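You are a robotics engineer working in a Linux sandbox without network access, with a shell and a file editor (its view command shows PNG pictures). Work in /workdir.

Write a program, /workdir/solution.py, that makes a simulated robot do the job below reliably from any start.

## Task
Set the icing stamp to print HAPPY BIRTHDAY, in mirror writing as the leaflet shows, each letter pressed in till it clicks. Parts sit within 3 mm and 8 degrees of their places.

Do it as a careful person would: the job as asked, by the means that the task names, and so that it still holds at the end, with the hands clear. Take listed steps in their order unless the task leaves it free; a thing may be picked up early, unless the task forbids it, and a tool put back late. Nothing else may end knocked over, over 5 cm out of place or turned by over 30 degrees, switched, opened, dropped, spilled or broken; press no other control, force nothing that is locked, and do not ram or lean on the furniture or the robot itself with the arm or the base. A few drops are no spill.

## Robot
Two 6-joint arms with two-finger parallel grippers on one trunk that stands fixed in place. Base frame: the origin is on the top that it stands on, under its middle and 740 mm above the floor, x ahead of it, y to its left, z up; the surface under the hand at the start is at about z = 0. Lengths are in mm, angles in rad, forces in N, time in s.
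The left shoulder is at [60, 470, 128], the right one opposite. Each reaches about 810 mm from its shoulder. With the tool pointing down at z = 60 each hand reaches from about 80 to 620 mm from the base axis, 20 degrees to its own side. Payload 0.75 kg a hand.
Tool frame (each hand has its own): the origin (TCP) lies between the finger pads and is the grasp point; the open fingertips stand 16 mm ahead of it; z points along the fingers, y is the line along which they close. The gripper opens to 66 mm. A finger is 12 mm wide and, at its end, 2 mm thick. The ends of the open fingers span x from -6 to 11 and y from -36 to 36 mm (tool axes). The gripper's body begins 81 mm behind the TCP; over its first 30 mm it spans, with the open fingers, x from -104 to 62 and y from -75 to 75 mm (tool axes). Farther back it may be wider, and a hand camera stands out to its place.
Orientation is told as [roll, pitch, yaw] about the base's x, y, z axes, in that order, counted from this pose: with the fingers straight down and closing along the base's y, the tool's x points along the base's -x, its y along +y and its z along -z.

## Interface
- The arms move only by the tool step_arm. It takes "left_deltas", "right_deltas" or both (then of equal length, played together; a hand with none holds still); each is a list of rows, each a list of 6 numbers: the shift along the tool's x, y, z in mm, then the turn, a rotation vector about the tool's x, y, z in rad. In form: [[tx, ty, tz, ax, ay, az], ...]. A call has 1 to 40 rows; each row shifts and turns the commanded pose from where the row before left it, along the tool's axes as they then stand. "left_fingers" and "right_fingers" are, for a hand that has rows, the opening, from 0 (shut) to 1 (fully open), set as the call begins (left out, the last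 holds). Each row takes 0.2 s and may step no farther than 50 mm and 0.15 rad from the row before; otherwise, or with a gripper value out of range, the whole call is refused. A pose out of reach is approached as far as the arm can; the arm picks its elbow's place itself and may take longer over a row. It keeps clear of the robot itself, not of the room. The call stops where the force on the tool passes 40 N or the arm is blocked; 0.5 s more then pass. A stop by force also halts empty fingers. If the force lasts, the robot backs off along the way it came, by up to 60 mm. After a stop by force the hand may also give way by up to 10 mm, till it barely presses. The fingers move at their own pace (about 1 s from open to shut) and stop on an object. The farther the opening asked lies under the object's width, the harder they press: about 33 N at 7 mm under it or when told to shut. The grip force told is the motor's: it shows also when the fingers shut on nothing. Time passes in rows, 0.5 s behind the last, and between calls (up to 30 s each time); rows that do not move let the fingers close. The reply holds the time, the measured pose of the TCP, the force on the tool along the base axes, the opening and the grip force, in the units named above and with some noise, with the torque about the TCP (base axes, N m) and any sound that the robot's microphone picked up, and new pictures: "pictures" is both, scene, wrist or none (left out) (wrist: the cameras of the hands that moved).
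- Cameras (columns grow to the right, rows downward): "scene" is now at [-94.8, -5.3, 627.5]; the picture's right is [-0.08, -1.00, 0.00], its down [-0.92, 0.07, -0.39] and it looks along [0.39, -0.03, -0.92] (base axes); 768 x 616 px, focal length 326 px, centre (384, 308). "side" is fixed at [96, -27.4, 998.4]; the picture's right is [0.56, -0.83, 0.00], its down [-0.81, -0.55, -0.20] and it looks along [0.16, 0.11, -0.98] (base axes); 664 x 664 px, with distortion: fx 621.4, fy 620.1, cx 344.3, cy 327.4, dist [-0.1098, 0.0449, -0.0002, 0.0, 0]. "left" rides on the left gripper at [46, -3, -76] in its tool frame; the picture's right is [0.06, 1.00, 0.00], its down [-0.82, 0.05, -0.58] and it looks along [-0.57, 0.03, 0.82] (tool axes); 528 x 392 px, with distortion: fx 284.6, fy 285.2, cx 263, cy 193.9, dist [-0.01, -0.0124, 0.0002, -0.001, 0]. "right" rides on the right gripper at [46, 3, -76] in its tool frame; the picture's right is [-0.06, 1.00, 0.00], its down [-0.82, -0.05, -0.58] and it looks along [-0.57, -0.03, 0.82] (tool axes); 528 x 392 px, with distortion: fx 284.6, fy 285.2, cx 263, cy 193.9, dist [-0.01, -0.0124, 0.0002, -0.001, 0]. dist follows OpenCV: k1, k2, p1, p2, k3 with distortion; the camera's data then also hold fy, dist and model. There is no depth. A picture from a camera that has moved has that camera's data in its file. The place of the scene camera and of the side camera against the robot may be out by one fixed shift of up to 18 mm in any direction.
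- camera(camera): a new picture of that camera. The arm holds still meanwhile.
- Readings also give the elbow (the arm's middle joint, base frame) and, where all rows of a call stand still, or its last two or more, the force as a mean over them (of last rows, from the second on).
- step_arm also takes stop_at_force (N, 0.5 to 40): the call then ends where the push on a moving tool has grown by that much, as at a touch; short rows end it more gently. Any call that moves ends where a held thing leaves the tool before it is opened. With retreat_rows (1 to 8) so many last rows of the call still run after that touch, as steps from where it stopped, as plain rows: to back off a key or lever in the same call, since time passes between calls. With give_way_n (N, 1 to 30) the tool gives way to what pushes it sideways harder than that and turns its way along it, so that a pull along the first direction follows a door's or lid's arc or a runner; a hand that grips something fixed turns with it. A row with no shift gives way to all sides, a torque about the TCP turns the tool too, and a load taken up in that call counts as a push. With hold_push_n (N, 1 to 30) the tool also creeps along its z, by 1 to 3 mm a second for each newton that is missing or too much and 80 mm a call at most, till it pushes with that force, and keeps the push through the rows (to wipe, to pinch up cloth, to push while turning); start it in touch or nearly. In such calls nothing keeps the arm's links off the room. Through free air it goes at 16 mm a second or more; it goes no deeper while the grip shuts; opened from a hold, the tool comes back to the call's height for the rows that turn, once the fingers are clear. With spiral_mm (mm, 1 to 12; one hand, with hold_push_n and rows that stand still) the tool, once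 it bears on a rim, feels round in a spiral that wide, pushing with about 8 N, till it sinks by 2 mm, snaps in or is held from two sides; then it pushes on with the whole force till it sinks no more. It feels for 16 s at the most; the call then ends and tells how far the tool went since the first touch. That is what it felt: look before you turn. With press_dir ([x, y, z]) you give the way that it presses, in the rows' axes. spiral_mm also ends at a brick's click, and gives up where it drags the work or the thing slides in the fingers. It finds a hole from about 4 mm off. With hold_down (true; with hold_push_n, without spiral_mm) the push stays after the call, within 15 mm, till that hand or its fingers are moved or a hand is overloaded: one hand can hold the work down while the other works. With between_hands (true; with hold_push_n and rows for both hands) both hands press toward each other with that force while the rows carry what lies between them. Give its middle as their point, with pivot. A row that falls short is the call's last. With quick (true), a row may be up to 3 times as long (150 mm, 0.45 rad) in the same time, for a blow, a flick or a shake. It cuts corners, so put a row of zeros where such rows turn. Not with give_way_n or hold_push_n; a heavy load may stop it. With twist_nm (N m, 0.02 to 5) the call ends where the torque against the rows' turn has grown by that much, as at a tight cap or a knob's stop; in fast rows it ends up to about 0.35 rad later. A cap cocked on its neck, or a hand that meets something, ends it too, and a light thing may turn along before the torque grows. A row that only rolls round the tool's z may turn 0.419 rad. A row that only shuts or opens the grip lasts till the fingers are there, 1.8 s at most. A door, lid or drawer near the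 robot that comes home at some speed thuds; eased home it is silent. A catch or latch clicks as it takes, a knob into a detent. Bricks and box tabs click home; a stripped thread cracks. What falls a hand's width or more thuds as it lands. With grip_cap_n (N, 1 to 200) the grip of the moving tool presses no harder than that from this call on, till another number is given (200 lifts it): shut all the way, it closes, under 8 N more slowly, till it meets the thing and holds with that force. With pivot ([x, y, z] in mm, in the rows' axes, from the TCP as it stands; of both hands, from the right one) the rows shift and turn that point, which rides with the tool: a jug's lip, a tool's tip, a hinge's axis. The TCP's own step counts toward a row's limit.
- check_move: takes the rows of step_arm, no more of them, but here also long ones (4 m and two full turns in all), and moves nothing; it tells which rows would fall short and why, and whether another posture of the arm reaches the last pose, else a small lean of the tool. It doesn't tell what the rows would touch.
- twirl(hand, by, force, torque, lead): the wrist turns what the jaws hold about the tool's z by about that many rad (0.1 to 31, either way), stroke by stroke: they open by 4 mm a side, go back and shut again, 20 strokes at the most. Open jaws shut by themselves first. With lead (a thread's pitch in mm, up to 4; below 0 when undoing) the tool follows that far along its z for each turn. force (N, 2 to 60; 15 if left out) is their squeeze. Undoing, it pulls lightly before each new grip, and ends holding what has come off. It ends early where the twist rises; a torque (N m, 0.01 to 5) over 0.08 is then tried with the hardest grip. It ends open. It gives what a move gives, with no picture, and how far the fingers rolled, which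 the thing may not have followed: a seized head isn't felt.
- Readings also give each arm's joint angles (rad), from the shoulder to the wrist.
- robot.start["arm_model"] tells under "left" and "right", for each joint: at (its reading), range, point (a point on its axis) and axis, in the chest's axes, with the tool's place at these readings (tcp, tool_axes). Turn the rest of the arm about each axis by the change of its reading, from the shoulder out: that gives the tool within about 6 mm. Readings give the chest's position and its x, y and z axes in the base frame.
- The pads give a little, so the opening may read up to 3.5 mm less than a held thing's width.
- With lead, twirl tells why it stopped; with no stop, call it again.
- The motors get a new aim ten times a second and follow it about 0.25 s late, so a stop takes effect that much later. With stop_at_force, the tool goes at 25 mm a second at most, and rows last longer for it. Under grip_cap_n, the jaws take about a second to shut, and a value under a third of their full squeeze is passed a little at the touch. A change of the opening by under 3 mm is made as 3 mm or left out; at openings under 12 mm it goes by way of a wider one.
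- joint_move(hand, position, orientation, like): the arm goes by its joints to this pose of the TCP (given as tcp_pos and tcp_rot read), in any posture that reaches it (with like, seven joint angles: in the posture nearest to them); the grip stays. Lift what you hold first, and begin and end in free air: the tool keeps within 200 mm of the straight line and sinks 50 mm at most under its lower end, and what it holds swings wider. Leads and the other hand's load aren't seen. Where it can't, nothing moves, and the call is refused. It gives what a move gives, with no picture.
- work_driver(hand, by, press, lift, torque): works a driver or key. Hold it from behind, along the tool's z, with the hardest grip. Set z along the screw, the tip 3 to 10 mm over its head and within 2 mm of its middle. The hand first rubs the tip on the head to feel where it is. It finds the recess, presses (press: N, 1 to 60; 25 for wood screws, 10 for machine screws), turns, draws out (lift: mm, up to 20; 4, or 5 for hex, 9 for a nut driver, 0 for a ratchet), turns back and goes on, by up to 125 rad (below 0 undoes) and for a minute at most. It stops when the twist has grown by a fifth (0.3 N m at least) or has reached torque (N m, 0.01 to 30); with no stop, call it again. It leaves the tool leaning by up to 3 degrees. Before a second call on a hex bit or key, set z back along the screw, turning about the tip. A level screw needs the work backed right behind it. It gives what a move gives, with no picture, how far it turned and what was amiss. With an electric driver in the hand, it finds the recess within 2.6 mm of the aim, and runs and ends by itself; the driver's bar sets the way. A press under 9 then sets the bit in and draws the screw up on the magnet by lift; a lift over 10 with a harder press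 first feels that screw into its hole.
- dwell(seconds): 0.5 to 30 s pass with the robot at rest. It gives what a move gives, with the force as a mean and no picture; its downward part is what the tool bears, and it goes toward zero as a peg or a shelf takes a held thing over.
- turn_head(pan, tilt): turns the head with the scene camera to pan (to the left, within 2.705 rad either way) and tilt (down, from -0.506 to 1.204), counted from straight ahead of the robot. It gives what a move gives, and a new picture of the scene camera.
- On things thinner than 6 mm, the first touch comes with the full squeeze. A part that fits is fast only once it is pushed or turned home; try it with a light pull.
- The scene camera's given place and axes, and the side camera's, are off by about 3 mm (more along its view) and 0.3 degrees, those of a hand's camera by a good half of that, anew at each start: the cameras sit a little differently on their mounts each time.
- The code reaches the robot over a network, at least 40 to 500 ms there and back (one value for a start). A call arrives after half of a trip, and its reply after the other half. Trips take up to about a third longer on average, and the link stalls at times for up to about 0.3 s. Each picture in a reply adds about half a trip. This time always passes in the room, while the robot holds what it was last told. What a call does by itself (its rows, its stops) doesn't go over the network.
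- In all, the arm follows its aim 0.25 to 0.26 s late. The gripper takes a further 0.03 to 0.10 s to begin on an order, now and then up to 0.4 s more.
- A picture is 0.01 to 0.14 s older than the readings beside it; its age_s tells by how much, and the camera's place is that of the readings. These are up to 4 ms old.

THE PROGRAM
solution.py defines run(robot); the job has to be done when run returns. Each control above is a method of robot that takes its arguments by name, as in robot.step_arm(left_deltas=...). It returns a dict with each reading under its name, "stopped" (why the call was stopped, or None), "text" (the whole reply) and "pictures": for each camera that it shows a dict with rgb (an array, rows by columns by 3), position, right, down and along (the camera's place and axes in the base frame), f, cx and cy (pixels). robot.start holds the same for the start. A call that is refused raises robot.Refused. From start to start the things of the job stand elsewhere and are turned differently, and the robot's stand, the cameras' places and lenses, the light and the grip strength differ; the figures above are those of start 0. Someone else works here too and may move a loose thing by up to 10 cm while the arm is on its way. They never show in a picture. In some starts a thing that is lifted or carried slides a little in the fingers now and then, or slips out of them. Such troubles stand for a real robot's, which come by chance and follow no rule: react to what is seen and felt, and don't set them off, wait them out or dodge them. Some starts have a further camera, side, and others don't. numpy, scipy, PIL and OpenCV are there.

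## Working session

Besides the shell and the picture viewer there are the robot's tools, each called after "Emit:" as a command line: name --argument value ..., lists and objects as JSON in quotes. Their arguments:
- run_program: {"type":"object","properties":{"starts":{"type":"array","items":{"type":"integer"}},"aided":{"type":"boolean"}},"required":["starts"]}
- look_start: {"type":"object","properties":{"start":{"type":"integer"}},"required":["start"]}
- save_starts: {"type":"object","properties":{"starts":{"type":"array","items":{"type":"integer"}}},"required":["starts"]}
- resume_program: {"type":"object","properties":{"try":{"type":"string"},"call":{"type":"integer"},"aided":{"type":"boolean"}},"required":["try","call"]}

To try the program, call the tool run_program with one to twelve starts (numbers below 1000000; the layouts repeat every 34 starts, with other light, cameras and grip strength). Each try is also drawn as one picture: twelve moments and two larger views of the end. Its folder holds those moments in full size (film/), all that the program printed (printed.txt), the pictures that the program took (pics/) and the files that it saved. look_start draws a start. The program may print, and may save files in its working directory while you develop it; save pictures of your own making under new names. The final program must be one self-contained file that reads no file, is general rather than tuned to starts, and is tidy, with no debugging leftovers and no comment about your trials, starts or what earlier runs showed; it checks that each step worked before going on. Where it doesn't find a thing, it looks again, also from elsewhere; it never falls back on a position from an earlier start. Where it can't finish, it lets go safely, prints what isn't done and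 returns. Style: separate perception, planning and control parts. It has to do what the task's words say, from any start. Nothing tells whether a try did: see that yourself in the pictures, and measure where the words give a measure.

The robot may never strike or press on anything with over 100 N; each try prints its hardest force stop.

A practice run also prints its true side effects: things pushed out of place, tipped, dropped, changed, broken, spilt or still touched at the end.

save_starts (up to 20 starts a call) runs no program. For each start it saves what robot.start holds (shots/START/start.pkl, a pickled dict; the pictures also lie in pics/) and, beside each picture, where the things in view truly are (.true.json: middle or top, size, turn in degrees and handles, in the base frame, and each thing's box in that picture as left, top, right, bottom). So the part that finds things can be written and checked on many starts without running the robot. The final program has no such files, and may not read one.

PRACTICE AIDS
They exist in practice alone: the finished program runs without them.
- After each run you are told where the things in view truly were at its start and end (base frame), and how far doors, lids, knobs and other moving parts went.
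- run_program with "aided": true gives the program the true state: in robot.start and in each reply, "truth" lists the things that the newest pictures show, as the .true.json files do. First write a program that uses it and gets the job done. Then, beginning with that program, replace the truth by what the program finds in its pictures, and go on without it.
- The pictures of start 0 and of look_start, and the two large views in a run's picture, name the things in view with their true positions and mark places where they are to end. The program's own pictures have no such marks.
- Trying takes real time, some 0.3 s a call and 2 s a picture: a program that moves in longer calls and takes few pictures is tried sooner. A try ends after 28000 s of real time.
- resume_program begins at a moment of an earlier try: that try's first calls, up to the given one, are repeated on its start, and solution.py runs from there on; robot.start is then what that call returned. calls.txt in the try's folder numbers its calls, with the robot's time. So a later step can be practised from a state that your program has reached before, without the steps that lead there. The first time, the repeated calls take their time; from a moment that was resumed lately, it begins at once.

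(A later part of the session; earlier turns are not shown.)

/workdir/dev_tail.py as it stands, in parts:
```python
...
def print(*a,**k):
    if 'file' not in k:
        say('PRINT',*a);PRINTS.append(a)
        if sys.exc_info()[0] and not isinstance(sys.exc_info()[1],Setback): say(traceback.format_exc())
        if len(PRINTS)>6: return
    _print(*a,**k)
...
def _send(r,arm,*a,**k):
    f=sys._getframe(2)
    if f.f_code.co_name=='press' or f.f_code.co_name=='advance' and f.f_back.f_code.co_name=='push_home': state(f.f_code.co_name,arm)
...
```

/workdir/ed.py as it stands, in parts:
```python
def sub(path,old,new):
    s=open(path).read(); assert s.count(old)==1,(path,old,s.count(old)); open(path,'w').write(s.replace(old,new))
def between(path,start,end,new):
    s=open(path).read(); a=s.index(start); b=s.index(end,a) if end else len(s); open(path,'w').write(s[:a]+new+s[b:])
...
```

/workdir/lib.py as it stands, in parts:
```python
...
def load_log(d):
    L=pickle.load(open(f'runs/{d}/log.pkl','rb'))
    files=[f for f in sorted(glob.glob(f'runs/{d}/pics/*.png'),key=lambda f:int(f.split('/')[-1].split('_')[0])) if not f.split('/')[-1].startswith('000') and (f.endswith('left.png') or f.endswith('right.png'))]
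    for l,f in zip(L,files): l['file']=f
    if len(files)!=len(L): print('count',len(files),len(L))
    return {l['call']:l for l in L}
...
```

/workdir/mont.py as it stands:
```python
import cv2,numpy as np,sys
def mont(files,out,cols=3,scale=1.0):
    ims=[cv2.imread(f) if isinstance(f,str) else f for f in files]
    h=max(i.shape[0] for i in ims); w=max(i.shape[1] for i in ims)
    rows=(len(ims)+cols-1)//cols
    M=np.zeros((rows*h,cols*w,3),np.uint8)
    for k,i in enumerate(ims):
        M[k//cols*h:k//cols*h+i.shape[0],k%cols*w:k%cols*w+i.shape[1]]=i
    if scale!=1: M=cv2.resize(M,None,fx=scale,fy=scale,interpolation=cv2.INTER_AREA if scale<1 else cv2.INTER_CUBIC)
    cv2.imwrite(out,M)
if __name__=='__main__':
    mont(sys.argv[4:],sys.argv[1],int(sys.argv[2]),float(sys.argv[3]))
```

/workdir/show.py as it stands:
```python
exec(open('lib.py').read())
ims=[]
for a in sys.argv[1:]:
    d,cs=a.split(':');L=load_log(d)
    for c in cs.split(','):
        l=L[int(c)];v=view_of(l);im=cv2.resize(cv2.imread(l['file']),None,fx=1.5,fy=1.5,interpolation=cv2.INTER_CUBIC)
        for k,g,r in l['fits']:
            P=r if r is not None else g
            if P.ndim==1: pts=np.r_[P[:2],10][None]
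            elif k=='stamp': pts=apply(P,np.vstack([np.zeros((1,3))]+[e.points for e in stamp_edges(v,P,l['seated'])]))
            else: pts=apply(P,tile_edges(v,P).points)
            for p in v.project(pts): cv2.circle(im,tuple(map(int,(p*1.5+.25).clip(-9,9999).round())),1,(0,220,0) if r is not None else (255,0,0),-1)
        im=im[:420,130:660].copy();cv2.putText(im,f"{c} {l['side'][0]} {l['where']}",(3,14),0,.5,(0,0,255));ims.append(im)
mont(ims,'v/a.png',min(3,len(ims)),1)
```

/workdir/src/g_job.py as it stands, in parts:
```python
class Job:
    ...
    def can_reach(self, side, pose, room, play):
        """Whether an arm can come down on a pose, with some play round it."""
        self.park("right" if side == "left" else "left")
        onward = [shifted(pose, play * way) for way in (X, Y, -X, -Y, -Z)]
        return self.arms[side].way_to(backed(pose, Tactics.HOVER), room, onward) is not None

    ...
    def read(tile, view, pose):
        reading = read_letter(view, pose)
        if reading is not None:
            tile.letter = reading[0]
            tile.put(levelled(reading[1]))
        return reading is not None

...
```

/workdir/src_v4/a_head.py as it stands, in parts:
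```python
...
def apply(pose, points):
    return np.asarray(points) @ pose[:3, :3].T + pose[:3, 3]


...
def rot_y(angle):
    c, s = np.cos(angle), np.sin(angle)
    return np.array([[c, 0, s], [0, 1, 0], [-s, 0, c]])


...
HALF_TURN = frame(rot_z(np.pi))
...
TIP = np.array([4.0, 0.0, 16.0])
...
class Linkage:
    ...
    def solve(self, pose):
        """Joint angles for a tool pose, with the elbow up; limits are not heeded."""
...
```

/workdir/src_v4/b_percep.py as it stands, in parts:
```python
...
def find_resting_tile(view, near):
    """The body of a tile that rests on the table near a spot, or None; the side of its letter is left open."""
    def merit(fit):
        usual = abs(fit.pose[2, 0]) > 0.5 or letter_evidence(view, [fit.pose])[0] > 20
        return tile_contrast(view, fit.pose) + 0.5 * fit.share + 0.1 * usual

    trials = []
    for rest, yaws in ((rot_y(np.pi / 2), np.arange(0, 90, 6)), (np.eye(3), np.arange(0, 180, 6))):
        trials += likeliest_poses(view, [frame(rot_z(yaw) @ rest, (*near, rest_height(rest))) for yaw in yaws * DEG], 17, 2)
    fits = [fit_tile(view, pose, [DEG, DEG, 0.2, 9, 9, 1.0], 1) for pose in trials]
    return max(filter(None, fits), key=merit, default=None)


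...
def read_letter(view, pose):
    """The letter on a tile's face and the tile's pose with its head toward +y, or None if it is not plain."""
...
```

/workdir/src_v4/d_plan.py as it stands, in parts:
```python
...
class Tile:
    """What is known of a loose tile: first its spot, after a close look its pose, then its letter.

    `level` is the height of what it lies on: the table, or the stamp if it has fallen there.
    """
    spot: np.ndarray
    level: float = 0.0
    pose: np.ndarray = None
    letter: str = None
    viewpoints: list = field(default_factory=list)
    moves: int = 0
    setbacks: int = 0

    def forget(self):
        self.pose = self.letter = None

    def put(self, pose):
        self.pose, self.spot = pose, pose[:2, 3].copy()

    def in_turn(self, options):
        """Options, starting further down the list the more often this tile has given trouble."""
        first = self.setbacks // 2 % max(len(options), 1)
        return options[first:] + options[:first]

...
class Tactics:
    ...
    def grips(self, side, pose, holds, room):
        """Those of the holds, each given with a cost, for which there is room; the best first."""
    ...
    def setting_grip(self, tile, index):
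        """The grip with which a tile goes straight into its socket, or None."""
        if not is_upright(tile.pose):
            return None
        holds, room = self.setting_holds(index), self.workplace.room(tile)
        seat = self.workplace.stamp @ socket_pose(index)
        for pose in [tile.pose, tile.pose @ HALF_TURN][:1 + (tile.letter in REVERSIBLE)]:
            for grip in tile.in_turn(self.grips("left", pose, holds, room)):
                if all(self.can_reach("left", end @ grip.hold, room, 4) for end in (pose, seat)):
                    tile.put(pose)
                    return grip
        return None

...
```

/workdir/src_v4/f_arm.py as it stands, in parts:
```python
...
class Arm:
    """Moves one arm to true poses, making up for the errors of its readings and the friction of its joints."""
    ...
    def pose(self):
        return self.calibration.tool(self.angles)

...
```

```bash
cd /workdir; sed -n '255,283p;360,388p' runs/024_start105/trace.txt | cut -c1-220; echo; sed -n '140,160p;345,368p' runs/024_start108/trace.txt | cut -c1-220; echo; sed -n '350,368p' runs/024_start112/trace.txt | cut -c1-220
```

```text
[626]      settle (1.5,) 4 [-0.4 -0.1 -0.  -0.3 -0.   0.6]
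[628]      settle (1.5,) 2 [-0.1  0.   0.1  0.4 -0.1 -0.7]
[636]      settle (2.0,) 3 [-1.5 -0.4 -0.6 -1.5 -4.6  4.3]
[637]      settle (2.0,) 1 [-1.3 -0.2 -1.5 -1.4 -5.8  2.9]
[640]    carry tile (45, 49) [-0.4 -0.1 -2.  -3.3 -3.6  0.4]
[640]    read P
[642] SET 2 P [402.7 122.4]
[645]    take tile (28, 28) [ 0.   0.1  0.6 -0.2  0.7  0.2]
[651]      settle (1.5,) 6 [-0.2  0.4 -0.3 -2.4 -1.1 -0.7]
[653]      settle (1.5,) 2 [-0.4  0.8  0.7 -1.4 -1.  -0.4]
[658]    sight_socket tile (26, 28) [-0.4  0.7  0.2  0.6  0.5 -2.4]
[658]    read P
[658]    fit_stamp_nearby stamp (117, 121) [-0.1  0.2 -0.1 -0.4  0.2  0.2]
[658]      stamp at [118.9 284.8   0.2] 25.1
[658]      hold [ 0.1 -0.8 -0.2 -1.  -0.2  2.6]
[664]      settle (1.5,) 6 [-0.3 -0.4 -2.1 -1.9  2.3 -1.9]
[665]    sight_socket tile (41, 48) [  8.7 -17.7   1.2   2.    1.    3.4]
[665]    read P
[665]    fit_stamp_nearby stamp (113, 120) [-0.2  0.1 -0.9 -0.1 -0.7  0.5]
[665]      stamp at [119.8 276.    0.5] 24.2
[665]      hold [-1.  18.9 -1.2  1.8 -0.2 -4.1]
[665] PRINT Setback: the tile has slid too far in the fingers.
[668] spots 14 [[282, -58], [454, -27], [318, -2]] [458.3 214.6] [ 452.8 -413.5] stamp [119.8 276. ]
[676]      settle (2.0,) 3 [-0.3  0.3 -0.2 -1.6 -1.6 -1.2]
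[677]      settle (2.0,) 1 [ 0.1  0.5 -0.1 -2.7 -1.6 -0.1]
[682]    evidence [92.2]
[682]    inspect rest (45, 49) [-7.6  6.1 11. ]
[682] spots 14 [[282, -58], [454, -27], [318, -2], [398, 150]] [458.3 214.6] [ 452.8 -413.5] stamp [119.8 276. ]
[682]    evidence [92.2 -7.   0.  -9.3]
[835]    sight_socket tile (26, 28) [-0.1  0.4  0.3  0.7  0.5 -2.9]
[835]    read P
[835]    fit_stamp_nearby stamp (116, 123) [0.1 0.1 0.1 0.3 0.4 0.2]
[835]      stamp at [118.3 275.2   0.2] 24.4
[835]      hold [-0.1 -0.4 -0.3 -0.9 -0.2  3. ]
[841]      settle (1.5,) 6 [-0.8 -0.4 -1.4  0.7  2.  -0.9]
[842]    sight_socket tile (22, 28) [ 1.7 -3.8  1.   0.2  0.1  3. ]
[842]    read P
[842]    fit_stamp_nearby stamp (109, 116) [ 0.2  0.1 -0.   0.1 -0.1  0.3]
[842]      stamp at [118.4 269.1   0.3] 24.4
[842]      hold [-0.2  3.8 -1.3  0.1 -0.3 -0.7]
[850]      settle (0.7,) 8 [-1.3 -0.7 -1.5  1.2  0.1  0.6]
[851]    advance bottom [-0.2  1.1  6.5] [-0.2  0.1 -2.1] force [-3.9  3.5 -0.4] w 18.8
[852]    advance bottom [-0.1 -0.7  6.5] [-1.1  0.2 -1.5] force [ 2.8 -2.4  6.5] w 18.8
[853]    advance bottom [-0.4 -1.7  5.4] [-1.2  0.4 -1.8] force [ 1.4 11.2 29.2] w 19.0
[854]    press bottom [18.6  0.4 -2.1] [-3.1 -5.6 -8.8] force [-9.2 -5.3 36.1] w 18.9
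[855]    press bottom [ 1.  -1.1 -1.9] [-1.1 -0.4 -2.6] force [1.2 0.8 0.9] w 18.9
[856]    reply step_arm stopped in row 5 (left hand): the force on the tool passed its limit at 45 N (the readings are from after the stop); the commanded pose is now the measured one ['stops so far: 1, the hardest at 45
[857]    reply step_arm None ['stops so far: 1, the hardest at 45 N']
[858]    reply step_arm None ['stops so far: 1, the hardest at 45 N']
[858]    sight_socket tile (23, 27) [-0.4  1.5 -0.3  2.1 -3.6 -3.4]
[858]    read None
[858]    fit_stamp_nearby stamp (124, 138) [-0.   0.1  1.   0.   0.8  0.3]
[858] PRINT Setback: the stamp is not where it was.
[860]    reply step_arm None ['stops so far: 1, the hardest at 45 N']
[861]    reply turn_head None ['stops so far: 1, the hardest at 45 N']
[861] spots 14 [[136, -56]] [458.3 214.7] [ 452.8 -413.5] stamp [136.8 272.3]
[862]    reply step_arm None ['stops so far: 1, the hardest at 45 N']
[866]    reply step_arm None ['stops so far: 1, the hardest at 45 N']

[378] spots 16 [[221, -239], [596, -126], [410, -98], [409, -51], [357, -43], [280, 3], [457, 41], [460, 115], [421, 177], [444, 310], [399, 365], [383, 436]] [530.4 137.6] [ 544.7 -458.7] stamp [275.8 242.1]
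[378]    evidence [ -5.7 -10.7 -21.6  -9. ]
[381]    inspect tile (35, 47) [ 0.6  0.8  1.  -0.3 -0.1  1.8]
[381] spots 16 [[221, -239], [596, -126], [410, -98], [409, -51], [357, -43], [280, 3], [457, 41], [460, 115], [421, 177], [444, 310], [399, 365], [383, 436]] [530.4 137.6] [ 544.7 -458.7] stamp [275.8 242.1]
[381]    evidence [-14.4  -6.7  -7.4 -17.3]
[384]    inspect tile (25, 26) [-0.  -0.  -0.2 -0.2 -0.   0.2]
[384] spots 16 [[221, -239], [596, -126], [410, -98], [409, -51], [357, -43], [280, 3], [457, 41], [460, 115], [421, 177], [444, 310], [399, 365], [383, 436]] [530.4 137.6] [ 544.7 -458.7] stamp [275.8 242.1]
[384]    evidence [-8.6 -7.9 -9.3 -9.9]
[389] move [420.9 177.1] None ('left', 35.4, 's', array([442., 198.]))
[392]    take tile (39, 46) [-0.5 -0.4 -0.8  0.8 -0.3  3. ]
[393]      settle (1.5,) 1 [-0.1 -0.2 -0.  -0.2  0.3  1.3]
[394]      settle (1.5,) 1 [ 0.1 -0.1 -0.1  0.1 -0.4 -0.1]
[396] PRINT Setback: the fingers have not closed on the tile alone.
[399] spots 16 [[221, -239], [596, -126], [410, -98], [409, -51], [357, -43], [280, 3], [457, 41], [460, 115], [444, 310], [399, 365], [383, 436]] [530.2 137.6] [ 544.7 -458.7] stamp [275.8 242.1]
[402]    evidence [92.6]
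[402]    evidence [92.9]
[402]    inspect rest (25, 28) [-1.3 -0.1 10.1]
[402] spots 16 [[221, -239], [596, -126], [410, -98], [409, -51], [357, -43], [280, 3], [457, 41], [460, 115], [420, 177], [444, 310], [399, 365], [383, 436]] [530.2 137.6] [ 544.7 -458.7] stamp [275.8 242.1]
[402]    evidence [92.6 -7.5  0.  -6.7]
[402]    read P
[405]    inspect rest (24, 28) [-1.9  1.4  8.8]
[740]    carry tile None 
[743]    evidence [-54.2]
[743]    evidence [-54.2]
[743]    inspect rest (21, 28) [-9.7 -9.3  7.8]
[743] spots 14 [[221, -239], [596, -126], [360, 9]] [530.2 137.6] [ 544.7 -458.7] stamp [274.9 243.5]
[743]    evidence [-8.6 -9.7 12.5 -8.4]
[746] move [360.3   8.7] None ('left', 25.5, 's', array([370.,  18.]))
[749]    take tile (42, 49) [ 0.7 -0.4 -0.   0.6  0.6 -0.4]
[750]      settle (1.5,) 1 [-0.1  0.   0.1 -0.2  0.9  0.8]
[751]      settle (1.5,) 1 [-0.1 -0.   0.2 -0.1  0.5 -0.2]
[758]      settle (2.0,) 3 [-0.5 -0.1 -0.1 -0.5 -0.8  3.6]
[759]      settle (2.0,) 1 [-0.4 -0.1  0.   0.9 -1.   3.5]
[772] move [370.  18.] None ('left', 9.1, 'U', array([262.,  54.]))
[775]    take tile (49, 49) [-0.2  0.2  1.7  3.4 -2.2 -0.6]
[781] PRINT Setback: the left arm has not arrived.
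[784] spots 14 [[221, -239], [596, -126]] [530.3 137.7] [ 544.7 -458.7] stamp [274.9 243.5]
[787]    evidence [-50.8]
[787]    evidence [-52.2]
[787]    inspect rest (23, 28) [-0.2  0.2  8.4]
[787]    confirmed_spot rest None 
[787] spots 14 [[221, -239], [596, -126], [373, 16]] [530.3 137.7] [ 544.7 -458.7] stamp [274.9 243.5]
[787]    evidence [-9.9 -9.1  4.5 -8.7]
[794] move [373.2  16. ] None ('left', 27.6, 's', array([262.,  90.]))
[797]    take tile (42, 49) [ 0.5 -0.7 -0.8 -0.1 -0.  -1. ]

[634]    read B
[637]    evidence [-53.6]
[637]    inspect rest (29, 42) [ 0.4 -0.7 11.4]
[637] spots 10 [[288, -138], [127, -66], [66, 283]] [451.2 151.4] [ 452.7 -462.1] stamp [262.  163.4]
[637]    evidence [-53.6   4.3   0.   -7.4]
[646] move [ 65.7 283. ] None ('left', 22.8, 'U', array([154.,  90.]))
[649]    take tile (36, 48) [ 0.1  0.3  1.1  3.   3.  -2.6]
[651]      settle (1.5,) 2 [-0.4 -0.5  0.7  0.5 -0.9  0.8]
[652]      settle (1.5,) 1 [-0.2  0.   0.2  1.3  0.2  0.5]
[654] PRINT Setback: the fingers have not closed on the tile alone.
[657] spots 10 [[288, -138], [127, -66]] [451.1 151.3] [ 452.7 -462.1] stamp [262.  163.4]
[661]    evidence [-44.6]
[661]    evidence [-45.3]
[661]    inspect rest (50, 63) [-4.5 -0.4  9. ]
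[661] spots 10 [[288, -138], [127, -66], [64, 286]] [451.1 151.3] [ 452.7 -462.1] stamp [262.  163.4]
[661]    evidence [ -2.2  -6.2 -38.4 -23.7]
[664]    inspect tile (34, 49) [ 0.   0.4  2.1 -0.7  1.1 -2.4]
[664]    confirmed_spot rest None 
[664] spots 10 [[288, -138], [127, -66], [64, 287]] [451.1 151.3] [ 452.7 -462.1] stamp [262.  163.4]
```

```bash
cd /workdir; grep -n "stamp at\|settle (0.7\|settle (1.5,) [5-6]\|advance\|press \|SET\|snap\|hold" runs/024_start105/trace.txt | grep -v "stops so far: 1, the hardest at 45 N'\]$" | cut -c1-170 | head -130; rm -f v/a.png; python show.py 024_start105:658,665,835,842,858,891
```

```text
26:[186] SET 0 H [370.8 379.7]
33:[197]      stamp at [119.1 285.8   0.1] 24.1
34:[197]      hold [ 0.2 -0.3 -0.1  0.3 -0.1  1.3]
39:[199]      stamp at [119.  285.9   0.3] 24.0
40:[199]      hold [ 0.7 -0.6  0.5  0.2 -0.1  1. ]
41:[200]      settle (0.7,) 1 [ 0.3  0.1 -0.1  0.1 -0.1 -0.7]
42:[201]    advance bottom [ 0.5 -0.2  7.7] [-0.  -0.3 -0.2] force [ 3.6 -0.4  2.2] w 18.8
43:[202]    advance bottom [ 0.1 -0.9  5. ] [-0.1 -0.4 -0.7] force [1.1 0.5 2.8] w 18.8
44:[203]    advance bottom [ 0.1 -0.6  0.5] [0.  0.2 0.4] force [-0.1 -0.5  5.9] w 18.8
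45:[204]    reply step_arm None ['heard: snap']
46:[204]    press bottom [ 8.3  1.5 -1.6] [ 0.3 -2.8 -2. ] force [-5.2 -4.1 23.7] w 18.9
47:[205]    press bottom [ 1.2 -0.8 -0.8] [-0.  -0.2  0.4] force [ 1.5 -2.3 -0.3] w 18.8
49:[208]      stamp at [119.8 284.9   0.5] 24.8
69:[252] SET 1 A [299.5 252.4]
76:[262]      stamp at [120.1 285.2   0.4] 24.8
77:[262]      hold [ 0.3 -1.8  0.2 -1.1 -0.1  1.6]
82:[264]      stamp at [119.9 284.9   0.2] 24.8
83:[264]      hold [ 0.5 -1.5 -0.1 -1.  -0.1  0.6]
84:[270]      settle (0.7,) 6 [-0.1 -0.1  0.1  0.  -0.3 -0.4]
85:[271]    advance bottom [ 0.2 -0.1  7.2] [ 0.  -0.1  0.3] force [ 0.8 -1.2  3.5] w 18.8
86:[272]    advance bottom [-0.2  0.3  4.5] [-0.1 -0.1 -0.9] force [1.3 0.5 3.2] w 18.8
87:[273]    advance bottom [-0.7 -0.8  0.2] [-0.1  0.4  0.4] force [-2.2 -0.5  6.2] w 18.8
88:[274]    reply step_arm None ['heard: snap']
89:[274]    press bottom [15.8  5.8 -3.8] [ 0.4 -4.4 -3.8] force [-2.9 -5.8 27.9] w 19.0
90:[275]    press bottom [ 1.  0. -1.] [-0.1 -0.2 -0. ] force [ 0.5 -0.9 -0.9] w 18.8
92:[278]      stamp at [119.3 284.5   0.3] 25.2
261:[642] SET 2 P [402.7 122.4]
263:[651]      settle (1.5,) 6 [-0.2  0.4 -0.3 -2.4 -1.1 -0.7]
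268:[658]      stamp at [118.9 284.8   0.2] 25.1
269:[658]      hold [ 0.1 -0.8 -0.2 -1.  -0.2  2.6]
270:[664]      settle (1.5,) 6 [-0.3 -0.4 -2.1 -1.9  2.3 -1.9]
274:[665]      stamp at [119.8 276.    0.5] 24.2
275:[665]      hold [-1.  18.9 -1.2  1.8 -0.2 -4.1]
285:[684] SET 2 P [398.4 150.1]
292:[695]      stamp at [118.  274.9   0.4] 24.0
293:[695]      hold [-0.2 -3.2 -0.3 -1.9  0.1 -0.4]
294:[700]      settle (1.5,) 5 [ 0.7 -0.1 -0.   0.3  1.2 -0.8]
298:[701]      stamp at [118.  275.2   0.1] 24.2
299:[701]      hold [ 0.  -4.4 -0.4 -2.5 -0.  -0.3]
300:[703]      settle (0.7,) 2 [ 0.6 -0.1 -0.4 -0.5 -0.2 -0.7]
301:[704]    advance bottom [1.6 1.9 6.1] [-0.   0.   0.8] force [-0.4 -6.1  1.4] w 18.8
302:[705]    advance bottom [-0.7  0.5  5. ] [ 0.5 -0.2  0.9] force [2.  6.4 1.7] w 18.8
303:[706]    reply step_arm None ['heard: snap']
304:[706]    advance bottom [-0.3 -0.5 -0.1] [ 0.2 -0.3 -0.6] force [-2.4 -2.2 14.1] w 18.8
306:[709]      stamp at [116.  273.8   0.6] 24.3
326:[758]      settle (1.5,) 6 [ 0.   0.   0.2  1.  -0.2  0.3]
356:[822] SET 3 P [407.1 118.6]
363:[835]      stamp at [118.3 275.2   0.2] 24.4
364:[835]      hold [-0.1 -0.4 -0.3 -0.9 -0.2  3. ]
365:[841]      settle (1.5,) 6 [-0.8 -0.4 -1.4  0.7  2.  -0.9]
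369:[842]      stamp at [118.4 269.1   0.3] 24.4
370:[842]      hold [-0.2  3.8 -1.3  0.1 -0.3 -0.7]
371:[850]      settle (0.7,) 8 [-1.3 -0.7 -1.5  1.2  0.1  0.6]
372:[851]    advance bottom [-0.2  1.1  6.5] [-0.2  0.1 -2.1] force [-3.9  3.5 -0.4] w 18.8
373:[852]    advance bottom [-0.1 -0.7  6.5] [-1.1  0.2 -1.5] force [ 2.8 -2.4  6.5] w 18.8
374:[853]    advance bottom [-0.4 -1.7  5.4] [-1.2  0.4 -1.8] force [ 1.4 11.2 29.2] w 19.0
375:[854]    press bottom [18.6  0.4 -2.1] [-3.1 -5.6 -8.8] force [-9.2 -5.3 36.1] w 18.9
376:[855]    press bottom [ 1.  -1.1 -1.9] [-1.1 -0.4 -2.6] force [1.2 0.8 0.9] w 18.9
405:[877] SET 3 P [402.8 139.7]
421:[888]      stamp at [137.3 272.4   0.5] 27.5
422:[888]      hold [-0.8  0.7 -0.2  0.1  0.3 -1.5]
430:[891]      stamp at [137.6 272.    0.3] 27.5
431:[891]      hold [-0.5  1.6  0.2  0.3  0.2 -1.6]
433:[892]      settle (0.7,) 1 [-0.1 -0.1 -0.3  0.5  0.1  0.6]
435:[893]    advance bottom [-1.3 -0.1  8. ] [-0.2 -0.2 -0.7] force [2.1 0.9 3.5] w 18.8
437:[894]    advance bottom [-0.5  0.9  4.4] [ 0.1 -0.3 -0.9] force [ 3.  -4.7  0. ] w 18.8
439:[895]    advance bottom [-0.6  0.1  1.1] [-0.   0.1 -0.2] force [0.1 1.  6.5] w 18.8
441:[896]    press bottom [14.3  3.2 -2.7] [-0.4 -4.8 -4. ] force [-7.4 -7.9 28.1] w 19.0
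443:[897]    press bottom [ 1.8  1.2 -0.9] [ 0.  -0.3  0.1] force [ 1.3 -0.5  2.1] w 18.8
448:[900]      stamp at [138.1 274.    0.7] 28.3
450:[902] SET 4 Y [175.8 130.1]
465:[912]      stamp at [138.2 273.6   0.1] 28.2
466:[912]      hold [ 0.2  1.1 -0.1  0.8  0.1  0.7]
474:[915]      stamp at [138.4 273.7   0.2] 28.0
475:[915]      hold [-0.7  1.1  0.6  0.6  0.1 -0.1]
478:[917]      settle (0.7,) 2 [ 0.2 -0.3 -0.9  0.3  0.  -0.4]
480:[918]    advance bottom [-0.1  0.2  8. ] [-0.1 -0.3 -0.4] force [ 1.4 -1.3  3.7] w 18.8
482:[919]    advance bottom [ 0.6 -0.2  5.5] [-0.2  0.1 -0.1] force [-1.2 -2.6  3.7] w 18.8
484:[920]    advance bottom [-0.  -0.2  1.6] [-0.2  0.2 -0.2] force [-0.4  0.6  8.3] w 18.8
486:[921]    press bottom [-4.2  2.2 -0.3] [0.3 2.  1.4] force [ 4.5 -0.5 20.4] w 18.8
488:[922]    press bottom [-2.2  1.2 -0.2] [-0.2  0.6  0.3] force [-2.6  2.1  4.5] w 18.8
493:[925]      stamp at [136.1 275.    0.4] 28.6
495:[927] SET 5 B [332.1 179.4]
511:[938]      stamp at [136.7 274.9   0.7] 28.6
512:[938]      hold [-0.2 -2.2 -0.  -1.6  0.   1.8]
519:[940]      stamp at [136.5 275.    1. ] 28.6
520:[940]      hold [ 0.3 -2.2  0.3 -1.5 -0.1  1.7]
524:[943]      settle (0.7,) 3 [-0.1 -0.1 -0.2 -0.4  0.3 -0.7]
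526:[944]    advance bottom [-0.9  1.4  7.3] [ 0.3  0.1 -0.3] force [-4.2  4.7 -1.3] w 18.8
528:[945]    advance bottom [ 0.4 -0.2  4.7] [-0.1 -0.  -0.1] force [-1.  -1.1  2.6] w 18.8
530:[946]    advance bottom [-0.  -0.2  1.2] [-0.1  0.1  0. ] force [ 0.4 -0.6  2.8] w 18.8
532:[947]    press bottom [-0.   1.1 -1.1] [-0.1 -0.   0. ] force [ 3.4 -3.1 13. ] w 18.8
534:[948]    press bottom [-0.2  1.  -1.1] [0.1 0.1 0.1] force [-1.4  5.4  2.1] w 18.8
539:[951]      stamp at [135.5 275.4   0.9] 28.6
541:[953] SET 6 I [333.9 107. ]
556:[963]      stamp at [135.5 275.6   1.1] 28.7
557:[963]      hold [ 0.1 -1.6  0.5 -1.5 -0.  -0.8]
565:[966]      stamp at [135.6 275.6   1. ] 28.8
566:[966]      hold [-0.5 -1.7  0.4 -1.4  0.1 -1. ]
569:[968]      settle (0.7,) 2 [ 0.2 -0.  -0.4  0.2  0.1 -0.6]
571:[969]    advance bottom [ 0.  -0.2  7.6] [ 0.1 -0.1 -0.4] force [-0.4 -1.7  3.6] w 18.8
573:[970]    advance bottom [ 0.2 -0.2  5.1] [ 0.1 -0.1 -0.4] force [-0.8 -1.5  3.5] w 18.8
575:[971]    advance bottom [-0.  -0.4  0.5] [ 0.1 -0.1 -0.4] force [-1.4 -1.   6.1] w 18.8
577:[972]    press bottom [ 0.4  0.1 -0.8] [-0.1 -0.2 -0.4] force [ 1.8 -2.6 17.5] w 18.8
579:[973]    press bottom [ 0.1  0.4 -0.7] [ 0.  -0.1 -0.4] force [-1.3  0.6 -0.7] w 18.8
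584:[976]      stamp at [134.7 276.2   1. ] 28.7
586:[978] SET 7 R [260.4  52.5]
601:[988]      stamp at [134.7 276.1   1.2] 28.8
602:[988]      hold [-0.1 -1.7 -0.4 -1.4 -0.   0.8]
609:[990]      stamp at [134.8 276.3   1.1] 28.6
610:[990]      hold [ 0.2 -2.1 -0.2 -1.5 -0.1  0.9]
617:[996]      settle (0.7,) 6 [ 0.2  0.3  0.1 -0.  -0.  -0.7]
619:[997]    advance bottom [0.3 0.2 7.4] [0.1 0.2 0.1] force [ 0.4 -2.3  3.1] w 18.8
621:[998]    advance bottom [-0.6  0.4  5.4] [-0.1  0.2 -0.2] force [ 1.8 -0.2  3.7] w 18.8
623:[999]    advance bottom [0.1 0.  0.1] [ 0.2  0.1 -0.2] force [-0.4 -0.8  3.1] w 18.8
625:[1000]    press bottom [ 0.2  0.1 -1.5] [ 0.  -0.  -0.1] force [ 1.3  0.8 15.7] w 18.8
627:[1001]    press bottom [-0.   0.4 -1.4] [ 0.1  0.1 -0. ] force [-1.4  0.8 -0.3] w 18.8
632:[1004]      stamp at [134.1 276.6   0.9] 28.7
634:[1006] SET 8 T [387.2 218.1]
649:[1016]      stamp at [134.6 276.7   1. ] 28.7
650:[1016]      hold [ 0.2 -2.2 -0.4 -1.7 -0.2  0.6]
658:[1019]      stamp at [134.7 276.5   1.1] 28.7
659:[1019]      hold [ 0.1 -2.7  0.1 -1.7 -0.   0.3]
662:[1021]      settle (0.7,) 2 [-0.5  0.1  0.3  0.  -0.5  0.7]
664:[1022]    advance bottom [-0.3  0.9  7.6] [0.4 0.2 0.3] force [-2.9  5.8  0.1] w 18.8
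666:[1023]    advance bottom [0.9 0.2 4.9] [0.2 0.2 0.6] force [ 0.3 -2.4  3.2] w 18.8
668:[1024]    advance bottom [-0.  -0.   0.6] [0.1 0.1 0.6] force [1.5 2.3 7.6] w 18.8
670:[1025]    press bottom [ 0.3 -0.2 -0.6] [-0.   0.   0.5] force [ 0.8  1.1 15.6] w 18.8
672:[1026]    press bottom [ 0.2 -0.2 -0.6] [-0.   0.   0.4] force [0.  2.5 3.3] w 18.8
677:[1029]      stamp at [134.5 276.5   0.7] 28.8
```

View /workdir/v/a.png

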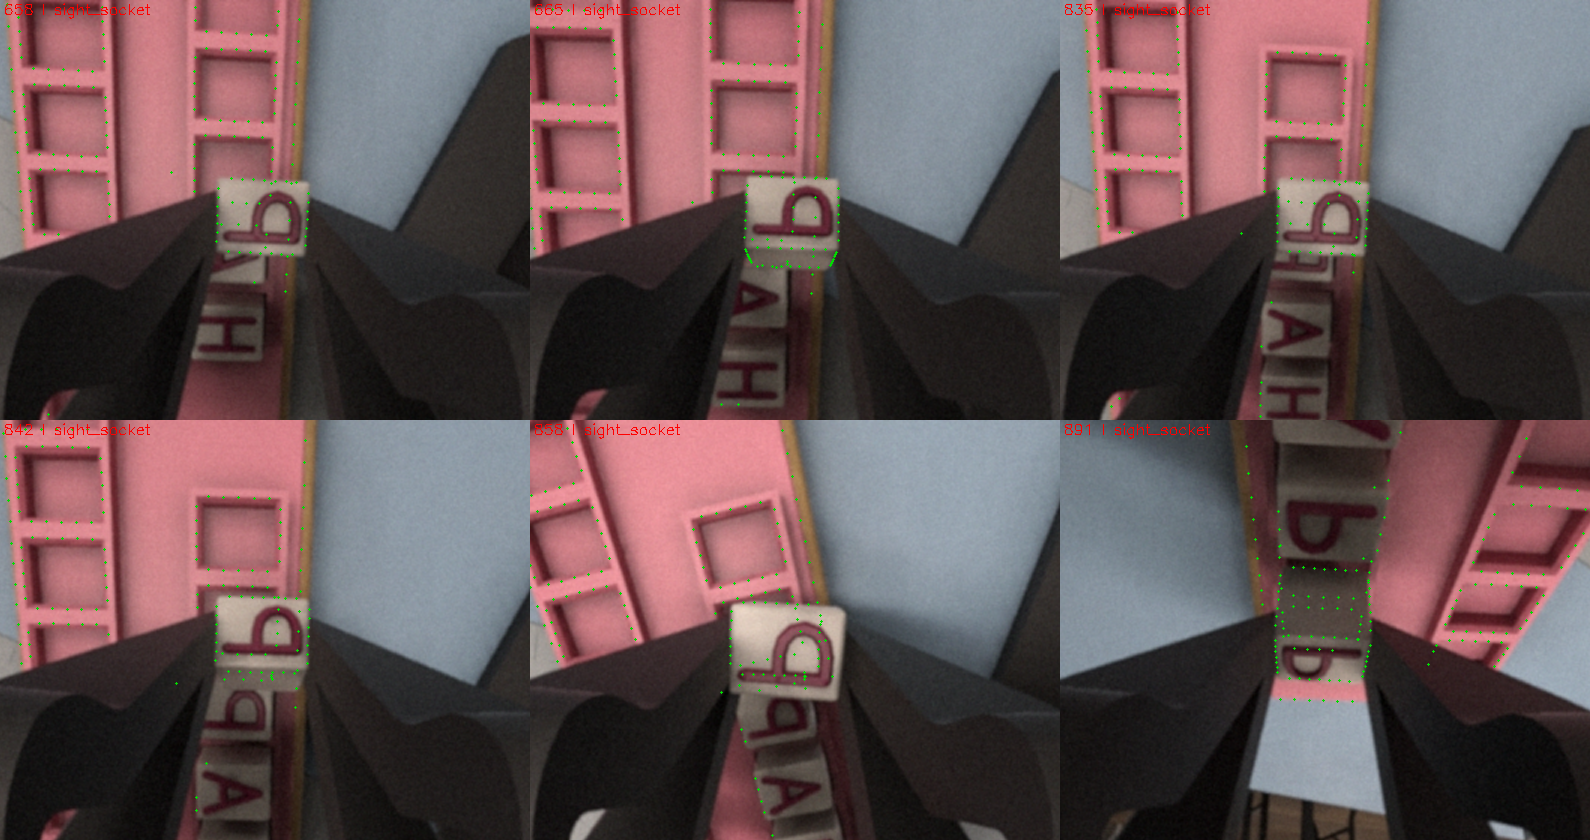

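```bash
cd /workdir; cat > w1.py <<'EOF'
exec(open('lib.py').read())
L=load_log('024_start105')
for c,l in L.items():
    if l['where']=='sight_socket':
        tip=apply(l['pose'],TIP);print(c,l['angles'],'tip',tip.round(),'r',round(np.linalg.norm(tip[:2]-[60,470])),'z',l['pose'][:3,2])
EOF
python w1.py; sed -n '656,667p' runs/024_start105/calls.txt | cut -c1-400; grep calibrated runs/024_start105/trace.txt
```

```text
197 [-0.74 -0.48  2.53 -0.22  1.21 -1.05] tip [154. 325.  73.] r 173 z [-0.17 -0.09 -0.98]
199 [-0.73 -0.43  2.56 -0.24  1.14 -1.02] tip [152. 326.  55.] r 171 z [-0.19 -0.09 -0.98]
262 [-0.64 -0.41  2.53 -0.41  1.28 -0.89] tip [133. 315.  73.] r 171 z [-0.35 -0.18 -0.92]
264 [-0.67 -0.37  2.57 -0.4   1.2  -0.89] tip [129. 316.  55.] r 169 z [-0.35 -0.15 -0.92]
658 [-0.71 -0.44  2.59 -0.4   1.24 -0.94] tip [115. 319.  64.] r 161 z [-0.35 -0.15 -0.92]
665 [-0.77 -0.41  2.61 -0.44  1.18 -0.93] tip [107. 308.  55.] r 168 z [-0.36 -0.16 -0.92]
695 [-1.66 -0.39  2.52  0.37  1.26 -2.25] tip [119. 300.  71.] r 180 z [ 0.38  0.12 -0.92]
701 [-1.74 -0.27  2.51  0.39  1.26 -2.33] tip [108. 298.  54.] r 179 z [ 0.41  0.19 -0.89]
835 [-0.87 -0.45  2.58 -0.44  1.19 -1.07] tip [ 95. 297.  67.] r 176 z [-0.35 -0.16 -0.92]
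842 [-0.92 -0.41  2.6  -0.48  1.13 -1.04] tip [ 87. 289.  57.] r 183 z [-0.36 -0.17 -0.92]
858 [-0.95 -0.4   2.55 -0.37  1.15 -0.95] tip [102. 293.  59.] r 182 z [-0.3  -0.1  -0.95]
888 [-0.89 -0.43  2.53 -0.47  1.2   2.01] tip [107. 282.  75.] r 194 z [-0.35 -0.19 -0.92]
891 [-0.86 -0.38  2.58 -0.51  1.12  2.1 ] tip [105. 283.  54.] r 192 z [-0.36 -0.21 -0.91]
912 [-1.64 -0.33  2.41  0.18  1.21  0.94] tip [ 87. 270.  75.] r 202 z [ 0.19  0.09 -0.98]
915 [-1.63 -0.31  2.47  0.16  1.12  0.95] tip [ 86. 275.  53.] r 197 z [ 0.17  0.08 -0.98]
938 [-0.82 -0.29  2.35 -0.03  1.1  -1.28] tip [220. 291.  75.] r 240 z [ 0.01 -0.02 -1.  ]
940 [-0.85 -0.26  2.4   0.02  1.02 -1.35] tip [219. 292.  57.] r 238 z [ 0.04  0.   -1.  ]
963 [-0.92 -0.3   2.37 -0.03  1.1  -1.39] tip [199. 279.  75.] r 237 z [ 0.01 -0.02 -1.  ]
966 [-0.95 -0.26  2.41  0.01  1.03 -1.46] tip [196. 281.  54.] r 233 z [ 0.03  0.01 -1.  ]
988 [-1.02 -0.32  2.38 -0.02  1.1  -1.49] tip [176. 270.  75.] r 232 z [ 0.01 -0.02 -1.  ]
990 [-1.04 -0.28  2.42  0.01  1.04 -1.53] tip [176. 272.  56.] r 230 z [ 0.02  0.01 -1.  ]
1016 [-1.11 -0.31  2.38 -0.02  1.11 -1.59] tip [159. 258.  75.] r 234 z [ 0.01 -0.01 -1.  ]
1019 [-1.16 -0.27  2.41  0.02  1.05 -1.65] tip [156. 260.  56.] r 230 z [ 0.04  0.02 -1.  ]
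1041 [-1.22 -0.31  2.37 -0.02  1.11 -1.7 ] tip [137. 247.  76.] r 236 z [ 0.01 -0.02 -1.  ]
1044 [-1.26 -0.26  2.4   0.04  1.05 -1.76] tip [136. 250.  54.] r 232 z [ 0.04  0.03 -1.  ]
1068 [-1.31 -0.3   2.35 -0.01  1.11 -1.8 ] tip [120. 236.  77.] r 242 z [ 0.02 -0.02 -1.  ]
1071 [-1.35 -0.25  2.39  0.02  1.05 -1.86] tip [114. 240.  55.] r 237 z [ 0.04  0.02 -1.  ]
1093 [-1.4  -0.28  2.33 -0.01  1.1  -1.88] tip [ 99. 225.  77.] r 248 z [ 0.01 -0.02 -1.  ]
1096 [-1.43 -0.24  2.38  0.01  1.03 -1.93] tip [ 96. 228.  55.] r 244 z [ 0.03 -0.   -1.  ]
1124 [-1.49 -0.24  2.3  -0.02  1.11 -1.98] tip [ 76. 213.  78.] r 258 z [ 0.01 -0.02 -1.  ]
1128 [-1.51 -0.2   2.34  0.    1.05 -1.98] tip [ 75. 217.  55.] r 253 z [ 0.02  0.01 -1.  ]
656 1160.4 s check_move
657 1165.8 s step_arm
658 1166.7 s step_arm
659 1168.5 s step_arm
660 1169.6 s step_arm
661 1170.7 s step_arm
662 1171.9 s step_arm
663 1173.1 s step_arm
664 1174.5 s step_arm
665 1175.4 s step_arm
666 1176.0 s check_move
667 1183.6 s step_arm
[128] calibrated [118.5 285.8] [(10, array([-0.3,  0.2, -0.2,  1.4, -2.4, -1.7])), (6, array([-0. ,  0.8, -0.8, -0.2, -2.2,  1.2]))]
```

```bash
cd /workdir; cat > w2.py <<'EOF'
import re,glob,sys,numpy as np
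for d in sorted(glob.glob(f'runs/{sys.argv[1]}_*')):
    S=[]
    for l in open(d+'/trace.txt'):
        m=re.match(r'\[(\d+)\]\s+settle \(([\d.]+),\) (\d+) \[(.*)\]',l)
        if m: S.append((int(m[1]),float(m[2]),int(m[3]),np.array(m[4].split(),float)))
    fine=[s for s in S if s[1]==.7]
    bad=[(s[0],s[1],s[2],round(float(np.linalg.norm(s[3][3:])),1)) for s in S if s[2]>=6]
    big=[(s[0],s[1],s[2],round(float(np.linalg.norm(s[3][3:])),1)) for s in S if s[2]<6 and np.linalg.norm(s[3][3:])>4.5]
    print(d[5:],'fine tries',[s[2] for s in fine],'\n   >=6',bad,'\n   big',big)
    P=[]
    for l in open(d+'/trace.txt'):
        m=re.match(r'\[(\d+)\]\s+press bottom \[(.*?)\]',l)
        if m: P.append(round(float(np.linalg.norm(np.array(m[2].split(),float)[:2]))))
    print('   press slide',P[::2])
EOF
python w2.py 024
```

```text
024_start102 fine tries [2, 3, 3, 8, 4, 3, 2, 3, 2, 6, 5, 3, 8] 
   >=6 [(246, 1.5, 6, 1.3), (450, 0.7, 8, 1.5), (478, 1.5, 6, 2.0), (611, 1.5, 6, 2.5), (733, 1.5, 6, 2.1), (849, 0.7, 6, 0.7), (957, 1.5, 6, 2.0), (993, 0.7, 8, 0.7)] 
   big []
   press slide [0, 0, 1, 1, 1, 1, 1, 1, 0, 0, 0, 0, 1, 2, 1]
024_start105 fine tries [1, 6, 2, 8, 1, 2, 3, 2, 6, 2, 2, 2, 3, 5] 
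   >=6 [(270, 0.7, 6, 0.5), (651, 1.5, 6, 2.7), (664, 1.5, 6, 3.5), (758, 1.5, 6, 1.1), (841, 1.5, 6, 2.3), (850, 0.7, 8, 1.3), (996, 0.7, 6, 0.7), (1118, 1.5, 6, 2.7)] 
   big [(477, 2.0, 3, 6.9), (636, 2.0, 3, 6.5), (637, 2.0, 1, 6.6), (734, 1.5, 2, 6.2), (740, 2.0, 1, 5.9), (789, 1.5, 2, 7.0), (816, 2.0, 3, 7.5), (817, 2.0, 1, 9.7)]
   press slide [8, 17, 19, 15, 5, 1, 0, 0, 0, 0, 1, 0, 1]
024_start106 fine tries [6, 8, 1, 3, 2, 2, 8, 2, 2, 2, 1, 1, 1] 
   >=6 [(329, 1.5, 6, 3.8), (417, 0.7, 6, 0.8), (449, 0.7, 8, 1.8), (569, 1.5, 6, 1.7), (770, 0.7, 8, 0.5)] 
   big [(305, 1.5, 2, 5.2), (338, 2.0, 3, 6.7)]
   press slide [1, 0, 0, 1, 1, 0, 0, 0, 0, 0, 0, 0, 0]
024_start108 fine tries [2, 8, 6, 5, 1, 8, 3, 1, 1, 8, 4, 1, 2] 
   >=6 [(513, 0.7, 8, 1.0), (543, 0.7, 6, 0.6), (921, 1.5, 6, 4.8), (945, 1.5, 6, 4.4), (982, 0.7, 8, 0.5), (1095, 0.7, 8, 1.8)] 
   big [(711, 2.0, 3, 4.5), (712, 2.0, 1, 5.9)]
   press slide [0, 0, 0, 0, 1, 0, 0, 1, 1, 0, 0, 0, 1, 1, 0]
024_start111 fine tries [6, 1, 8, 5, 7, 1, 8, 7, 1, 8, 3, 3, 8, 3] 
   >=6 [(320, 0.7, 6, 0.2), (413, 0.7, 8, 2.1), (614, 1.5, 6, 9.1), (697, 1.5, 6, 5.4), (784, 0.7, 7, 1.0), (840, 1.5, 6, 1.4), (849, 0.7, 8, 0.8), (878, 1.5, 6, 1.4), (886, 0.7, 7, 0.8), (927, 0.7, 8, 2.4), (1011, 0.7, 8, 0.5)] 
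   big [(622, 2.0, 3, 4.8)]
   press slide [0, 0, 1, 0, 1, 1, 3, 1, 0, 2, 0, 1, 0, 1]
024_start112 fine tries [8, 5, 8, 3, 2, 8, 1, 6, 4, 1, 1, 2, 1] 
   >=6 [(131, 0.7, 8, 1.2), (314, 0.7, 8, 1.5), (626, 0.7, 8, 2.0), (794, 0.7, 6, 0.7), (922, 1.5, 6, 2.2)] 
   big [(576, 2.0, 1, 6.1)]
   press slide [1, 1, 2, 1, 0, 0, 0, 1, 1, 0, 0, 0, 0, 1]
024_start115 fine tries [2, 5, 8, 8, 1, 2, 8, 1, 6, 1, 5, 6, 5, 3] 
   >=6 [(251, 1.5, 6, 3.1), (321, 0.7, 8, 0.7), (561, 0.7, 8, 0.7), (629, 0.7, 8, 0.6), (735, 0.7, 6, 0.5), (962, 0.7, 6, 0.5)] 
   big [(465, 2.0, 3, 4.6), (466, 2.0, 1, 5.4)]
   press slide [1, 0, 1, 0, 0, 0, 0, 1, 1, 0, 1, 1, 0]
024_start117 fine tries [3, 1, 1, 5, 1, 8, 3, 2, 4, 1, 1, 2, 3] 
   >=6 [(299, 1.5, 6, 1.2), (582, 1.5, 6, 1.9), (768, 1.5, 6, 2.7), (830, 0.7, 8, 1.2)] 
   big [(148, 2.0, 3, 4.7)]
   press slide [0, 7, 8, 13, 16, 0, 0, 0, 1, 0, 9, 9, 15]
024_start119 fine tries [8, 2, 6, 2, 1, 1, 1, 1, 4, 3, 3, 1, 2] 
   >=6 [(164, 1.5, 6, 1.1), (265, 0.7, 8, 1.8), (550, 0.7, 6, 0.6)] 
   big [(353, 2.0, 3, 6.4)]
   press slide [0, 0, 1, 1, 0, 1, 0, 1, 1, 1, 0, 1, 3, 3, 1, 2, 3, 4, 2, 2, 2, 3, 1, 3]
024_start121 fine tries [2, 2, 1, 3, 8, 1, 1, 1, 2, 6, 2, 1, 1] 
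   >=6 [(177, 1.5, 6, 1.6), (639, 1.5, 6, 2.3), (721, 0.7, 8, 1.1), (850, 0.7, 6, 0.6)] 
   big [(506, 2.0, 3, 5.5), (647, 2.0, 3, 5.6)]
   press slide [0, 0, 1, 1, 0, 0, 0, 0, 0, 0, 1, 1, 0, 0]
```

```bash
cd /workdir; export OMP_NUM_THREADS=1; cat > e17.py <<'EOF'
from ed import *
sub(B,"((rot_y(np.pi / 2), np.arange(0, 90, 6))","((rot_y(-np.pi / 2), np.arange(0, 90, 6))")
sub(D,'''    letter: str = None
    viewpoints''','''    letter: str = None
    head: tuple = (0.0, 0.0, 0.0)
    viewpoints''')
sub(D,'''        self.pose, self.spot = pose, pose[:2, 3].copy()
''','''        self.pose, self.spot, self.head = pose, pose[:2, 3].copy(), pose[:3, 1]

    def as_before(self, pose):
        """A pose or its half turn, whichever leaves the head where it was; H and I do not show it."""
        return pose if pose[:3, 1] @ self.head >= 0 else pose @ HALF_TURN
''')
between(D,'''        for pose in [tile.pose, tile.pose @ HALF_TURN]''','''        return None

    # ---- Putting down''','''        for grip in tile.in_turn(self.grips("left", tile.pose, holds, room)):
            if all(self.can_reach("left", end @ grip.hold, room, 4) for end in (tile.pose, seat)):
                return grip
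''')
sub(G,"reading = read_letter(view, pose)","reading = read_letter(view, tile.as_before(pose))")
EOF
cat ed.py; python e17.py; grep -n "def setting_grip" -A 14 src/d_plan.py
cat >> dev_tail.py <<'EOF'

MOVES=[]
_send0=Arm.send
def send_(self,commands,**k):
    f=sys._getframe(1);names=[]
    while f and len(names)<6:
        if f.f_code.co_name not in('g','settle_'): names.append(f.f_code.co_name)
        f=f.f_back
    before=(self.linkage.solve(self.command),self.angles.copy())
    try: return _send0(self,commands,**k)
    finally: MOVES.append(dict(call=CALLS[0],side=self.side,by=names,cmd0=before[0],q0=before[1],cmds=np.array([self.linkage.solve(c) for c in commands]),q=self.angles.copy(),
        joints=self.reply.get(f'{self.side}_joint angles'),sag=self.sag.copy(),fr=self.friction.copy(),force=self.force,width=self.width,time=self.reply.get('time'),stopped=self.reply['stopped'],offsets=self.calibration.offsets))
Arm.send=send_
_run1=run
def run(robot):
    try: _run1(robot)
    finally: pickle.dump(MOVES,open('moves.pkl','wb'))
EOF
sed -i 's/    f=sys._getframe(2)$/    f=sys._getframe(3)/' dev_tail.py; grep -n "_getframe(3)" dev_tail.py; python build.py dev_tail.py; python -c "import solution"
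```

```text
def sub(path,old,new):
    s=open(path).read(); assert s.count(old)==1,(path,old,s.count(old)); open(path,'w').write(s.replace(old,new))
def between(path,start,end,new):
    s=open(path).read(); a=s.index(start); b=s.index(end,a) if end else len(s); open(path,'w').write(s[:a]+new+s[b:])
A,B,C,D,F,G=['/workdir/src/'+n for n in('a_head.py','b_percep.py','c_calib.py','d_plan.py','f_arm.py','g_job.py')]
414:    def setting_grip(self, tile, index):
415-        """The grip with which a tile goes straight into its socket, or None."""
416-        if not is_upright(tile.pose):
417-            return None
418-        holds, room = self.setting_holds(index), self.workplace.room(tile)
419-        seat = self.workplace.stamp @ socket_pose(index)
420-        for grip in tile.in_turn(self.grips("left", tile.pose, holds, room)):
421-            if all(self.can_reach("left", end @ grip.hold, room, 4) for end in (tile.pose, seat)):
422-                return grip
423-        return None
424-
425-    # ---- Putting down
426-    def free_spots(self, tile, room):
427-        """Spots in easy reach of the left arm with room round them; near the tile, unless it has been moved often."""
428-        spots = ground_grid(np.arange(100.0, 520, 18), np.arange(-90.0, 410, 18), 10).reshape(-1, 3)
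65:    f=sys._getframe(3)
```

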